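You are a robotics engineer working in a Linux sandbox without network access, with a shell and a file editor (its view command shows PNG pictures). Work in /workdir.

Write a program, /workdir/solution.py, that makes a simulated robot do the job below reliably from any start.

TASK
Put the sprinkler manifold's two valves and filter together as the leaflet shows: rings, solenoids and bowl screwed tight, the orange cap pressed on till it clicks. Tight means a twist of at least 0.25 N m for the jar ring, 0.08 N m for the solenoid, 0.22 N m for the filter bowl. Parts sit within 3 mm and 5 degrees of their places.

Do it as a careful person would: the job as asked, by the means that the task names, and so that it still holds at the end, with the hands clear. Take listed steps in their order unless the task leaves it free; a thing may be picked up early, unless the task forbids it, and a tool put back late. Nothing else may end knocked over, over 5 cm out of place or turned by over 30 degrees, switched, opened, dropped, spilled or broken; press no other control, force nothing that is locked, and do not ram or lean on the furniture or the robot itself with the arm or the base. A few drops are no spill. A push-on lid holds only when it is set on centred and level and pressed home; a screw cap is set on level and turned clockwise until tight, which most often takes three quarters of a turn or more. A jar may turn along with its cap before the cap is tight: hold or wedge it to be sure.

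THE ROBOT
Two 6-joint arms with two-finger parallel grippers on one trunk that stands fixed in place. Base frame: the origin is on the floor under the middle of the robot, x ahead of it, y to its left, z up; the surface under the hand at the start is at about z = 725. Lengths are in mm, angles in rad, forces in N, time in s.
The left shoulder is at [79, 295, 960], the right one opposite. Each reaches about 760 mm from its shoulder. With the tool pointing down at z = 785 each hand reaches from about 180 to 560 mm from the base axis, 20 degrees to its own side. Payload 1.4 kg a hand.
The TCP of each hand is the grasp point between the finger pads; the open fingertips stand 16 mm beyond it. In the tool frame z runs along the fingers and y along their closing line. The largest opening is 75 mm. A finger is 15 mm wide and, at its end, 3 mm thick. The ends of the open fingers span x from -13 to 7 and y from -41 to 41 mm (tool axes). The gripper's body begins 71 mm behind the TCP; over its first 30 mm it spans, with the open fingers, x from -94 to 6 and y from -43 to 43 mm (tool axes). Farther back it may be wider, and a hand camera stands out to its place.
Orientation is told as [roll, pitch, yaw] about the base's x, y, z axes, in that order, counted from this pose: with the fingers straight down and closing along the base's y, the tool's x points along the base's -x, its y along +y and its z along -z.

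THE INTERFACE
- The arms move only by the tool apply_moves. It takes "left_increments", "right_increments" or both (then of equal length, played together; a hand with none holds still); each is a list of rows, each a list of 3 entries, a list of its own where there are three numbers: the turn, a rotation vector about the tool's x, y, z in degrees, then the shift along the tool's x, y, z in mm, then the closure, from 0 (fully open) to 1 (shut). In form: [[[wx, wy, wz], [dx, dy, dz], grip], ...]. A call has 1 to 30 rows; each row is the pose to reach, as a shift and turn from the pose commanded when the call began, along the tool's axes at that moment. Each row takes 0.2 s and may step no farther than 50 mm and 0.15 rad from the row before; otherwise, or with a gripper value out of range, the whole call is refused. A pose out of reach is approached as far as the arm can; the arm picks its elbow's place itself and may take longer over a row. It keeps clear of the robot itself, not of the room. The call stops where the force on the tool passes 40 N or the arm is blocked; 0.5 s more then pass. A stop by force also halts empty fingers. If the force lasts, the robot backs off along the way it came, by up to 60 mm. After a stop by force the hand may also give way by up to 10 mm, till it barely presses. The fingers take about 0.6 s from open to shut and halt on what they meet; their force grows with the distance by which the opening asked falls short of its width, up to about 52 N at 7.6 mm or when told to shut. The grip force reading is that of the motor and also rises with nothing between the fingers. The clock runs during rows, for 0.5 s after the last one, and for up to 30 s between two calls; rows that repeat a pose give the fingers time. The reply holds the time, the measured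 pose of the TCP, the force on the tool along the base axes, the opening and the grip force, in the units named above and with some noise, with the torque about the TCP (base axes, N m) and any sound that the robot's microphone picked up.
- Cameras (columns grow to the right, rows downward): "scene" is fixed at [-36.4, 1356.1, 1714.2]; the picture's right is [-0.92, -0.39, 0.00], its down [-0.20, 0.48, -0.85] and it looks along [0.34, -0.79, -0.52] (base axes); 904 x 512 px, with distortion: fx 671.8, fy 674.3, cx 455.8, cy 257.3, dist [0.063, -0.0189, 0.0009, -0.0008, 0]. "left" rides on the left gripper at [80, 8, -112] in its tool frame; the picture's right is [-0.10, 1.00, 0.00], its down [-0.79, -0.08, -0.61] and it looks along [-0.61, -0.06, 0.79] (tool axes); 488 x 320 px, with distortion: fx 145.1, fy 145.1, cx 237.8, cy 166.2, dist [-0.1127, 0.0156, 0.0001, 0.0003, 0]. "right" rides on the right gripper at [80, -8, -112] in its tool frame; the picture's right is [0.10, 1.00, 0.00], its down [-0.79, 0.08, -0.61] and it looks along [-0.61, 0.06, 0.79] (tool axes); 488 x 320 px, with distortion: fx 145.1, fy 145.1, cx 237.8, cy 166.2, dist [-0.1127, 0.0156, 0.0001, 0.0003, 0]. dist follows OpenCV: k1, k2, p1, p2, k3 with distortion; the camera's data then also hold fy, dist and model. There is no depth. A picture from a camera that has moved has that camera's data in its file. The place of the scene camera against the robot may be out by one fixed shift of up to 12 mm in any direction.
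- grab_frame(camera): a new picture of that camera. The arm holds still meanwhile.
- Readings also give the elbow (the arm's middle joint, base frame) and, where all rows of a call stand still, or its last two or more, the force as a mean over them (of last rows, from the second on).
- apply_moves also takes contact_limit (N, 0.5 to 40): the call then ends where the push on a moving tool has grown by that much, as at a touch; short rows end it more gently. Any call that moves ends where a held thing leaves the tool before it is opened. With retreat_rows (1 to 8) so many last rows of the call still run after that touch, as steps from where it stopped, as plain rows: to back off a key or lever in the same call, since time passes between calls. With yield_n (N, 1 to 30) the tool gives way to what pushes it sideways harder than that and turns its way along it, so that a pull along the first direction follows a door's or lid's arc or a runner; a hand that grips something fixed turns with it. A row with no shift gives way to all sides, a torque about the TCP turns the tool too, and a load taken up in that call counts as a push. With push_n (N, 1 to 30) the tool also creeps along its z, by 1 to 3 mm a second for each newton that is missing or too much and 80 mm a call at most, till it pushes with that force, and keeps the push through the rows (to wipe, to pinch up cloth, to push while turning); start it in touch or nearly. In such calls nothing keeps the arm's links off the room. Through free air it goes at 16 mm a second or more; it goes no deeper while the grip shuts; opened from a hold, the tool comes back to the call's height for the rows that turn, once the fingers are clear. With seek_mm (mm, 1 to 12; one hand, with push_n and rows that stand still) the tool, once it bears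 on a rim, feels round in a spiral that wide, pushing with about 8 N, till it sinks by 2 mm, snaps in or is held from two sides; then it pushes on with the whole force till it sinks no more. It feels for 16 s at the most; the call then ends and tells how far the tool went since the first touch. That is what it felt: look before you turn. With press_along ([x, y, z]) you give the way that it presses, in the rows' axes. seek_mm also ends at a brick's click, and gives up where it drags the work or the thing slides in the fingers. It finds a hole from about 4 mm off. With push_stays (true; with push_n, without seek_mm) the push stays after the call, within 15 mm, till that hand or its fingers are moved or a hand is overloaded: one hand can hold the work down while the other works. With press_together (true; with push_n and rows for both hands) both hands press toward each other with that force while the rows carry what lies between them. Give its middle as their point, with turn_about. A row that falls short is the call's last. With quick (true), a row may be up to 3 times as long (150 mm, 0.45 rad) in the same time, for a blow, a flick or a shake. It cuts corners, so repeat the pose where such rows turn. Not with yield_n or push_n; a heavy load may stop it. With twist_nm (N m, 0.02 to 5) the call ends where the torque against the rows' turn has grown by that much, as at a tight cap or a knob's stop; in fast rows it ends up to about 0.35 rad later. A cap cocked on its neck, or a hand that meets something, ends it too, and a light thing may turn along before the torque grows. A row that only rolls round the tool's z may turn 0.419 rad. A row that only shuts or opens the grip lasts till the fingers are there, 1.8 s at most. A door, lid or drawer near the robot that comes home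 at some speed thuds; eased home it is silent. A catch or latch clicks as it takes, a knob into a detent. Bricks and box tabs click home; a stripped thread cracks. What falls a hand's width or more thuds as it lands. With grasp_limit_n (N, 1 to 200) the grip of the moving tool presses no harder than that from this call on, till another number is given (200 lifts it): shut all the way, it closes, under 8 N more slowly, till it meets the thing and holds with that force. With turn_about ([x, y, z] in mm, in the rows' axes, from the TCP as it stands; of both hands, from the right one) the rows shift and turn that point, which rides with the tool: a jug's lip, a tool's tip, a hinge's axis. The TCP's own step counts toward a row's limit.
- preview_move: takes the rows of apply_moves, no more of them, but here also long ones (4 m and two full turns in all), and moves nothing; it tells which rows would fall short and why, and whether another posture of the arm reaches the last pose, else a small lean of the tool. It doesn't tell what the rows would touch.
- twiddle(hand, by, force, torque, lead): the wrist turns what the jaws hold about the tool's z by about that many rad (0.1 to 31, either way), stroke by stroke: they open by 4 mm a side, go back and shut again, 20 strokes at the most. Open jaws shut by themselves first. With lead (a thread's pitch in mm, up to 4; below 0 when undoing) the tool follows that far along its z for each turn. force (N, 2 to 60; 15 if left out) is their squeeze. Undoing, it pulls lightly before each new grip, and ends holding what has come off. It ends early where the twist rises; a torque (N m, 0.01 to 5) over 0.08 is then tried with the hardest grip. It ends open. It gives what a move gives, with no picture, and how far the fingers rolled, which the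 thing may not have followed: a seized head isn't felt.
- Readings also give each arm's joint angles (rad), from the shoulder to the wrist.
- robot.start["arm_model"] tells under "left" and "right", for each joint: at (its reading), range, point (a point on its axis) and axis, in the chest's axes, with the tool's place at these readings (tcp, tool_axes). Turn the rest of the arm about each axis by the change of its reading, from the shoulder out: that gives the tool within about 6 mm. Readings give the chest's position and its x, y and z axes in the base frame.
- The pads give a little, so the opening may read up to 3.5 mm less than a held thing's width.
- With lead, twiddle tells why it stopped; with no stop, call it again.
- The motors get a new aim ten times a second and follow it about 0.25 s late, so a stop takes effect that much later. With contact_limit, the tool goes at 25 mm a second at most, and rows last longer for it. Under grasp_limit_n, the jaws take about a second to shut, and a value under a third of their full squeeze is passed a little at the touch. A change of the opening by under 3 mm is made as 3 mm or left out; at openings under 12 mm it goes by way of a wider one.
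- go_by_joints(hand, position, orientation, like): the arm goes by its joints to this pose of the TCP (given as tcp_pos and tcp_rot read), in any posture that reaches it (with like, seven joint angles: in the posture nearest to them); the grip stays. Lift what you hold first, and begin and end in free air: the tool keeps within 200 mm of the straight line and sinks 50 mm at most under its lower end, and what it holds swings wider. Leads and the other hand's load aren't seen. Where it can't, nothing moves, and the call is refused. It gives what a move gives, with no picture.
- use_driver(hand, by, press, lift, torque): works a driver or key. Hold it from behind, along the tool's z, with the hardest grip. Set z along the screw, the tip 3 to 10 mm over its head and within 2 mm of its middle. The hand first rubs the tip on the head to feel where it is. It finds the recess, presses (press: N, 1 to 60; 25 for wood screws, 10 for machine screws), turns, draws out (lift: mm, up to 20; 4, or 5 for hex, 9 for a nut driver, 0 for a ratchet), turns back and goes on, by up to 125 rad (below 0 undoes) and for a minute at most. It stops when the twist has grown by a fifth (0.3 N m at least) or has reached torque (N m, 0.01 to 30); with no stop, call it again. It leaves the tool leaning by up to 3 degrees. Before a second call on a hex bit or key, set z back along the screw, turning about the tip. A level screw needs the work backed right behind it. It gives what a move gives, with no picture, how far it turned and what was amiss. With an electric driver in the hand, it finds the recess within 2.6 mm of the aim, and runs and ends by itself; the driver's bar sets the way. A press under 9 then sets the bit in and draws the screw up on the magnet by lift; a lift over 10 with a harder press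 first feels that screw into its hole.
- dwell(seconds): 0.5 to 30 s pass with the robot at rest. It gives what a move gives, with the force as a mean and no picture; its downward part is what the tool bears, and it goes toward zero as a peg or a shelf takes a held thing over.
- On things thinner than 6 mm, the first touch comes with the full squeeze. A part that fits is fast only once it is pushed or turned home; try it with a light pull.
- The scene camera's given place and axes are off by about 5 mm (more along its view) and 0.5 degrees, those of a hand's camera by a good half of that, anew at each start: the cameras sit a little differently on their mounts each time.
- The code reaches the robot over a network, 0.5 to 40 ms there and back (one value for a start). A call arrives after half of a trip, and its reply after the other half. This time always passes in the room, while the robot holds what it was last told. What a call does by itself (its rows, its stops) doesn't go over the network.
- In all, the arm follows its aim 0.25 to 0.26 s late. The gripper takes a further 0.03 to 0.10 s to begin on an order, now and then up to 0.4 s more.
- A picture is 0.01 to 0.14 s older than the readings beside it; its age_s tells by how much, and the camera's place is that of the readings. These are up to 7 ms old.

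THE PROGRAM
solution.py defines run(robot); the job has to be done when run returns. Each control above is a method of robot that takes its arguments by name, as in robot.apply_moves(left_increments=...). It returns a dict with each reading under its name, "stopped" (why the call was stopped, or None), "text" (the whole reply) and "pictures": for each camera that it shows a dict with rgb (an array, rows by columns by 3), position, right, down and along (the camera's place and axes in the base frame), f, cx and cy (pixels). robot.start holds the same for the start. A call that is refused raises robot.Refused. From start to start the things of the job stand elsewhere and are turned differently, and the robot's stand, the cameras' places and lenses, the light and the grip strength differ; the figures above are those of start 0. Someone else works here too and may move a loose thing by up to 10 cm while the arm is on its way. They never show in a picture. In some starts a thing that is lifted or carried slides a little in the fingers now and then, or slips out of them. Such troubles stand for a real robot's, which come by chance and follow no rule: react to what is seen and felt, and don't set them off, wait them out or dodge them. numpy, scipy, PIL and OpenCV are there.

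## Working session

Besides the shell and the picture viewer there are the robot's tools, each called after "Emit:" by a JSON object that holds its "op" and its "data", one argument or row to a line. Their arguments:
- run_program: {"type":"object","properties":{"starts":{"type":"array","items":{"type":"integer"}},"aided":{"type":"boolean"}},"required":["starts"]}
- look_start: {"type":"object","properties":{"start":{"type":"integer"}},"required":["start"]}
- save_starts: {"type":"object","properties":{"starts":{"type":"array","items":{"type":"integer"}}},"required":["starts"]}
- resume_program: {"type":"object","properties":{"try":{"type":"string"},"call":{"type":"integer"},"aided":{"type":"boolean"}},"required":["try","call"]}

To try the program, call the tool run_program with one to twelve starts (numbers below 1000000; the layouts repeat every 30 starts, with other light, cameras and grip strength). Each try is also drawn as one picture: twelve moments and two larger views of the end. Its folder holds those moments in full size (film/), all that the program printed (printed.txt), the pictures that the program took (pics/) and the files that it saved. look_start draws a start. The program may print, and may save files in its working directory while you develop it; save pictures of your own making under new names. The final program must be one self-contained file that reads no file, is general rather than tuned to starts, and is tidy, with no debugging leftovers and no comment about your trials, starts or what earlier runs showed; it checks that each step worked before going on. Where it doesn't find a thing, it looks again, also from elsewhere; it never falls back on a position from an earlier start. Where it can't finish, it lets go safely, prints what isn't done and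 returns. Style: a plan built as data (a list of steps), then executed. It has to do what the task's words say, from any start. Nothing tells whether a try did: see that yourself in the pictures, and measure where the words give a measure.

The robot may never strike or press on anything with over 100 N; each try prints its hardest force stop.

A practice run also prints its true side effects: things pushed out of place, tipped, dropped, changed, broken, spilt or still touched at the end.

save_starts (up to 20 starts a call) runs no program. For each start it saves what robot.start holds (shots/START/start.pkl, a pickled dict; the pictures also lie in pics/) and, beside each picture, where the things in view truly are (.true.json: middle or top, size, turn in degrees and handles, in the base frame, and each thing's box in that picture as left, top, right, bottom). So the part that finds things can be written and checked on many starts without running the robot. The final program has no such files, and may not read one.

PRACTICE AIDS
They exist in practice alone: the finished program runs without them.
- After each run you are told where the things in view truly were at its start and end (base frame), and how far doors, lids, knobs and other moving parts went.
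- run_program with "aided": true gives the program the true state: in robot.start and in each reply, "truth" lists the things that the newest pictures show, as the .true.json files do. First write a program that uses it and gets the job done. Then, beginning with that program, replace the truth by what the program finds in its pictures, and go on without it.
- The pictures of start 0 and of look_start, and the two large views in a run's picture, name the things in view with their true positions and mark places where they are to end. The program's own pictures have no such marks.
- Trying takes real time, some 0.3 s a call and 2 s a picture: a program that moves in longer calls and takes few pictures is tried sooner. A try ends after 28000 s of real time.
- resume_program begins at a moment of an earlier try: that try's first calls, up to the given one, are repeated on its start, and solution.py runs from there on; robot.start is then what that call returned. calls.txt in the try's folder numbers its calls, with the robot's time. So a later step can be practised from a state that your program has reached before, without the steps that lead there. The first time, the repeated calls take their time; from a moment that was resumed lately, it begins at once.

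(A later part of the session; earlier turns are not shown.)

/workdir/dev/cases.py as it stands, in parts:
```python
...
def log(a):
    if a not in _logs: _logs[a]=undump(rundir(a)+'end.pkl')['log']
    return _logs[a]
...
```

```bash
cd /workdir/dev; cat harness.py; cat dry.py; cat ../src/b_shapes.py | sed -n 1,145p | grep -n "def \|class " ; ls ../runs
```

```text
import sys,os,time,pickle,traceback,io,json
os.environ.setdefault('OMP_NUM_THREADS','1')
import numpy as np,cv2
import build
np.set_printoptions(precision=2,suppress=True,linewidth=220)
S=build.load()
class Logged:
    """wraps the robot: counts calls, keeps readings and truth"""
    def __init__(s,robot,n=0):
        s.r=robot;s.start=robot.start;s.Refused=robot.Refused;s.n=n;s.log=[];s.truth=robot.start.get('truth');s.wall=0
    def __getattr__(s,name):
        if name.startswith('__'): raise AttributeError(name)
        f=getattr(s.r,name)
        def call(**k):
            s.n+=1;t=time.time();r=f(**k);s.wall+=time.time()-t
            if r.get('truth'): s.truth=r['truth']
            s.log.append(dict({a:b for a,b in r.items() if a!='pictures'},n=s.n,call=name,args=k));s.lastpic=r.get('pictures') or getattr(s,'lastpic',None)
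            return r
        return call
class P(pickle.Pickler):
    def persistent_id(s,o):
        if isinstance(o,Logged): return 'robot'
        if isinstance(o,S.Kind): return 'k:'+o.name
        if isinstance(o,(S.Lathe,S.Box)) and id(o) in SHAPES: return 's:'+SHAPES[id(o)]
    def reducer_override(s,o):
        if isinstance(o,S.View):
            d=dict(o.__dict__,colours=None);d['image']=cv2.imencode('.png',np.clip(o.image*.8+.5,0,255).astype(np.uint8))[1]
            return mkview,(d,)
        return NotImplemented
def mkview(d):
    v=S.View.__new__(S.View);v.__dict__.update(d);v.image=cv2.imdecode(d['image'],-1).astype(np.float32)/.8;return v
def named():
    d={'k'+k.name:k.shape for k in S.KINDS};d['link']=S.LINK
    d.update({f'f{i}':x for i,x in enumerate(S.FINGER_SHAPES)});d.update({f'p{i}':x[0] for i,x in enumerate(S.PALM)});return d
NAMED=named();SHAPES={id(v):k for k,v in NAMED.items()}
def dump(o,f): P(open(f,'wb')).dump(o)
def undump(f,robot=None):
    class U(pickle.Unpickler):
        def persistent_load(s,i): return robot if i=='robot' else NAMED[i[2:]] if i[0]=='s' else [k for k in S.KINDS if k.name==i[2:]][0]
    return U(open(f,'rb')).load()
def gam(im,g=.7): return (255*(np.clip(im,0,255)/255.)**g).astype(np.uint8)
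def closeup(v,c,half,px=300,bodies=(),others=None):
    o=v.eye;z=S.unit(np.array(c)-o);x=S.unit(np.cross(z,S.Z+1e-3));y=np.cross(z,x);d=S.norm(c-o)
    g=(np.arange(px)-px/2+.5)*half*2/px;Xs=c+g[None,:,None]*x+g[:,None,None]*y
    im=gam(cv2.remap(v.image,v.project(Xs).astype(np.float32),None,cv2.INTER_CUBIC))
    for k,(sh,M) in enumerate(bodies):
        Pn=S.carry(M,sh.outline(S.carry(S.inverse(M),o))[0]);vis=S.cast(list(bodies),o,S.unit(Pn-o))[0]>S.norm(Pn-o)-1
        q=Pn[vis]-o;u=np.c_[q@x,q@y]/(q@z)[:,None]*d*px/2/half+px/2-.5
        for a in u[(abs(u)<2000).all(1)]: cv2.circle(im,tuple(np.round(a*16).astype(int)),10,[(0,255,0),(255,0,255),(0,255,255)][min(k,2)],-1,cv2.LINE_AA,4)
    return im
def overlay(v,bodies,s=2):
    im=cv2.resize(gam(v.image),None,fx=s,fy=s,interpolation=cv2.INTER_CUBIC)
    for sh,M in bodies:
        Pn=S.carry(M,sh.outline(S.carry(S.inverse(M),v.eye))[0]);vis=S.cast(list(bodies),v.eye,S.unit(Pn-v.eye))[0]>S.norm(Pn-v.eye)-1
        u=v.project(Pn[vis])
        for a in u[v.shows(u)]: cv2.circle(im,tuple(np.round(((a+.5)*s-.5)*16).astype(int)),9,(0,255,0),-1,cv2.LINE_AA,4)
    return np.ascontiguousarray(im[::-1,::-1])
def sheet(ims,cols,name,labels=None):
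    ims=[np.ascontiguousarray(i).copy() for i in ims]
    if labels is not None:
        for i,l in zip(ims,labels): cv2.putText(i,str(l),(3,14),0,.45,(255,255,255),3);cv2.putText(i,str(l),(3,14),0,.45,(200,0,0),1)
    while len(ims)%cols: ims.append(ims[0]*0)
    cv2.imwrite(name if '/' in name or name.endswith('g') else f'/workdir/tmp/{name}.png',np.vstack([np.hstack(ims[k:k+cols]) for k in range(0,len(ims),cols)])[...,::-1])
TW=np.array([57.3]*3+[1]*3)
def begin(robot,n=0):
    R=Logged(robot,n);out=open('trace.txt','w');t0=time.time();R.views=[]
    def note(*a): print(R.n,*[np.round(x,2) if isinstance(x,(float,np.ndarray,np.floating)) else x for x in a],file=out,flush=True)
    def seen_by(b,arm,v,L):
        v.n=R.n;v.hand=arm.hand;R.views.append(dict(n=R.n,hand=arm.hand,angles=arm.readings,pose=v.pose,hands=list(v.hands),gain=v.image[::40,::40].mean((0,1)),trusted=v.trusted,manifold=b.manifold))
        note('look',arm.hand,'share',L['share'],'fits',len(L['fits']),'step',S.untwist(v.pose@S.inverse(L['expected']),L['arm'].pose[:3,3])*TW,'man',S.untwist(b.manifold@S.inverse(b.board),b.board[:3,3])[2:5]*TW[2:5])
    S.note=note;S.seen_by=seen_by;R.note=note;R.t0=t0
    return R
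def end(R,b=None):
    R.note('wall',round(time.time()-R.t0),'robot',round(R.wall),'cpu',round(time.process_time()))
    dump(dict(bench=b,views=R.views,log=R.log),'end.pkl')
def truth_of(i):
    T={}
    for c in ['scene','left','right']:
        for t in json.load(open(f'/workdir/shots/{i%30}/pics/000_{c}.true.json'))['things']:
            if 'size' in t: T[(t['name'],tuple(t['centre']))]=t
    return list(T.values())
KIND={k.name:k for k in S.KINDS};KIND['flush cap']=S.CAP
def true_pose(t):
    """truth gives no heading for the axis of a lying part: yaw is that of its x or y axis"""
    k=KIND[t['name']];c=np.array(t['centre'],float);h=np.radians(t['yaw']);tl=np.radians(t['tilt'])
    L=54 if k is S.SOLENOID else k.length
    return [S.frame(S.turn(S.Z,h+d)@S.turn(S.Y,tl),c)@S.shift(z=-L/2) for d in (np.arange(24)*np.pi/12 if 3<t['tilt']<177 else [0])]
def seed_parts(b,views,truth):
    T={(t['name'],tuple(t['centre'])):t for t in truth if 'size' in t and t['name'] in KIND}
    g=[t for t in T.values() if t['name']=='gasket'][0]['centre'];b.W=b.board@S.inverse(S.shift(g[0]+8,g[1]+212,737))
    for t in T.values():
        k=KIND[t['name']];c=S.carry(b.W,t['centre']);V=sorted([v for v in views if v.shows(v.project(c),8)],key=lambda v:S.norm(v.eye-c))[:5];best=[]
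        for M in true_pose(t):
            M=b.W@M
            if views:
                m,_,sh=S.fit_bodies(V,[(k.shape,M)],b.all_but(),c,S.spread(.03 if t['tilt']%180 else 1e-4,(.7,.7,.3)),(3,));best.append((sh,m@M))
            else: best.append((np.random.rand(),M))
        b.parts.append(S.Part(k,max(best,key=lambda a:a[0])[1],views=V))
    b.surveyed=True
"""the whole job on a kinematic mock with simple parts"""
from mock import *
import job
os.makedirs('/workdir/tmp/dry',exist_ok=True);os.chdir('/workdir/tmp/dry')
i=int(sys.argv[1]);rng=np.random.default_rng(1);SLIP=float(sys.argv[2]) if len(sys.argv)>2 else 0
class World(Mock):
    def __init__(s,i):
        super().__init__(i);s.parts=[S.Part(KIND[t['name']],true_pose(t)[0]) for t in truth_of(i) if t['name'] in KIND];s.held={};s.extra=lambda:[p.body for p in s.parts];s.st.update(stopped=None,text='');s.port={}
    def step(s,p):
        for st in S.PLAN:
            if st.kind is p.kind and S.norm((p.middle-S.carry(s.B,(*S.PORTS[st.port],0)))[:2])<8: return st
    def settle(s,p):
        st=s.step(p);z=p.middle[2]-p.kind.shape.middle[2]-737
        if st: p.pose=s.B@S.shift(*S.PORTS[st.port],np.clip(z,st.home or st.rest,st.rest))
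        elif p.kind.soft and S.norm((p.middle-S.carry(s.B,S.GASKET_STAND))[:2])<30: p.pose=s.B@S.shift(-60,-200,0)
        else:
            L=S.carry(S.inverse(s.B),p.middle);f=737 if (abs(L[:2])<S.BOARD_HALF).all() else 725
            p.pose=S.lowered(p.kind,S.frame(S.EYE,p.pose[:3,3]) if p.axis[2]>.9 else p.pose,f)
    def apply_moves(s,**k):
        h='left' if 'left_increments' in k else 'right';before=s.cmd[h];super().apply_moves(**k);s.st.update(stopped=None,text='');T=s.cmd[h];w=s.st[h+'_opening']
        if h not in s.held and 'grasp_limit_n' in k:
            p=min(s.parts,key=lambda p:p.kind.shape.distance(S.carry(S.inverse(p.pose),S.carry(T,10*S.Z)[None]))[0]*0+(p is not s.want(p))*1e3+S.norm(p.middle-T[:3,3]))
            if S.norm(p.middle-T[:3,3])<50: s.held[h]=(p,S.inverse(T)@p.pose,s.w,s.step(p))
        if h in s.held:
            p,H,width,st=s.held[h];slip=rng.random()<SLIP and S.norm(T[:3,3]-before[:3,3])>80
            if w>width+1 or slip:
                s.settle(p);del s.held[h]
                if slip: s.st['stopped']='the held thing left the tool'
            else:
                s.st[h+'_opening']=width
                if st and st.torque and S.norm(T[:3,3]-before[:3,3])<60 and 'twist_nm' in k:
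                    z=p.pose[2,3]-737
                    if z<=st.home+.01: s.cmd[h]=before;s.st['stopped']='the torque grew'
                    p.pose=s.B@S.shift(*S.PORTS[st.port],max(z-2.5,st.home))
                elif not(st and st.torque): p.pose=T@H
        else:
            for p in s.parts:
                st=s.step(p)
                if st and st.fasten and not st.torque and abs(T[2,3]-737-st.rest-12)<18 and S.norm((T[:3,3]-p.middle)[:2])<25 and len(k[h+'_increments'])<4: p.pose=s.B@S.shift(*S.PORTS[st.port],st.home)
        return s.rep(h)
    def want(s,p): return p if p.kind is S.PLAN[s.R.step].kind else None
    def grab_frame(s,camera):
        r=super().grab_frame(camera);r['truth']=[dict(name=p.kind.name,centre=p.middle.round().tolist(),tilt=0) for p in s.parts];return r
M=World(i)
ow=S.open_width
def ow2(r):
    if sys._getframe(1).f_code.co_name in('reach_for','screw'): M.w=2*r
    return ow(r)
S.open_width=ow2
oh=job.hooks
def hk(R): M.R=R;oh(R)
job.hooks=hk
job.whole(M)
3:class Lathe:
7:    def __init__(self, profile, around=40, lengthwise=5):
28:    def distance(self, points, wider_than=0):
39:    def cast(self, eye, rays):
57:    def outline(self, eye):
76:class Box:
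79:    def __init__(self, x, y, z, colour=(np.nan,) * 3, counts=(8, 8, 1), slopes=()):
86:    def distance(self, points):
90:    def cast(self, eye, rays):
98:    def outline(self, eye):
108:def placed(pose, bodies):
113:def cast(bodies, eye, rays):
131:def gaps(bodies, points, radii, far=30):
002_start1
004_start0
005_start0
006_start0
006_start11
006_start3
007_start0
008_start27
008_start8
009_start27
009_start8
010_start0
011_start0
011_start120
011_start30
011_start60
011_start90
012_start0
012_start12
012_start13
012_start15
012_start17
012_start18
012_start19
012_start2
012_start22
012_start5
012_start6
012_start9
013_start1
013_start10
013_start11
013_start14
013_start16
013_start20
013_start21
013_start23
013_start3
013_start4
013_start7
013_start8
014_start0
014_start12
014_start15
014_start2
014_start24
014_start25
014_start26
014_start27
014_start28
014_start29
014_start6
014_start9
015_start0
015_start1
015_start10
015_start15
015_start2
015_start24
015_start27
015_start29
015_start3
015_start4
015_start6
015_start9
016_start0
016_start1
016_start10
016_start15
016_start2
016_start24
016_start27
016_start29
016_start3
016_start4
016_start6
016_start9
017_start0
017_start10
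017_start15
017_start2
017_start24
017_start29
017_start3
017_start4
017_start9
018_start0
018_start10
018_start15
018_start2
018_start24
018_start29
018_start3
018_start4
018_start9
019_start0
019_start10
019_start15
019_start2
019_start24
019_start29
019_start3
019_start4
019_start7
019_start9
021_start0
021_start11
021_start2
021_start20
021_start3
021_start4
021_start7
021_start8
022_start0
```

```bash
cd /workdir/dev; cat t42.py; python - <<'E'
from cases import *
for l in log('21_4'):
    if l['n'] in (215,220): print([x for x in l['text'].splitlines() if 'reach' in x or 'leant' in x], l['stopped'])
E
```

```text
from harness import *
import glob
for d in sorted(glob.glob(f'../runs/{sys.argv[1].zfill(3)}_start*')):
    E=undump(d+'/end.pkl')
    for l in E['log']:
        for x in l['text'].splitlines():
            if any(k in x for k in ('out of reach','leant','heard','left the tool','passed its','blocked')): print(d.split('t')[-1],l['n'],l['call'][:5],x[:150].replace('out of reach, approached as far as the arm can','OOR'),np.round(l[('left' if 'left_increments' in l['args'] else 'right')+'_tcp_pos']))
['right hand out of reach, approached as far as the arm can: row 6 (row 6: the arm would meet the other arm; short by 8.0 mm and 0.052 rad)'] None
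['right hand out of reach, approached as far as the arm can: row 2 (row 2: the arm would meet the other arm; short by 6.0 mm and 0.0 rad)', 'the right forearm leant on something, up to 5 N'] None
```

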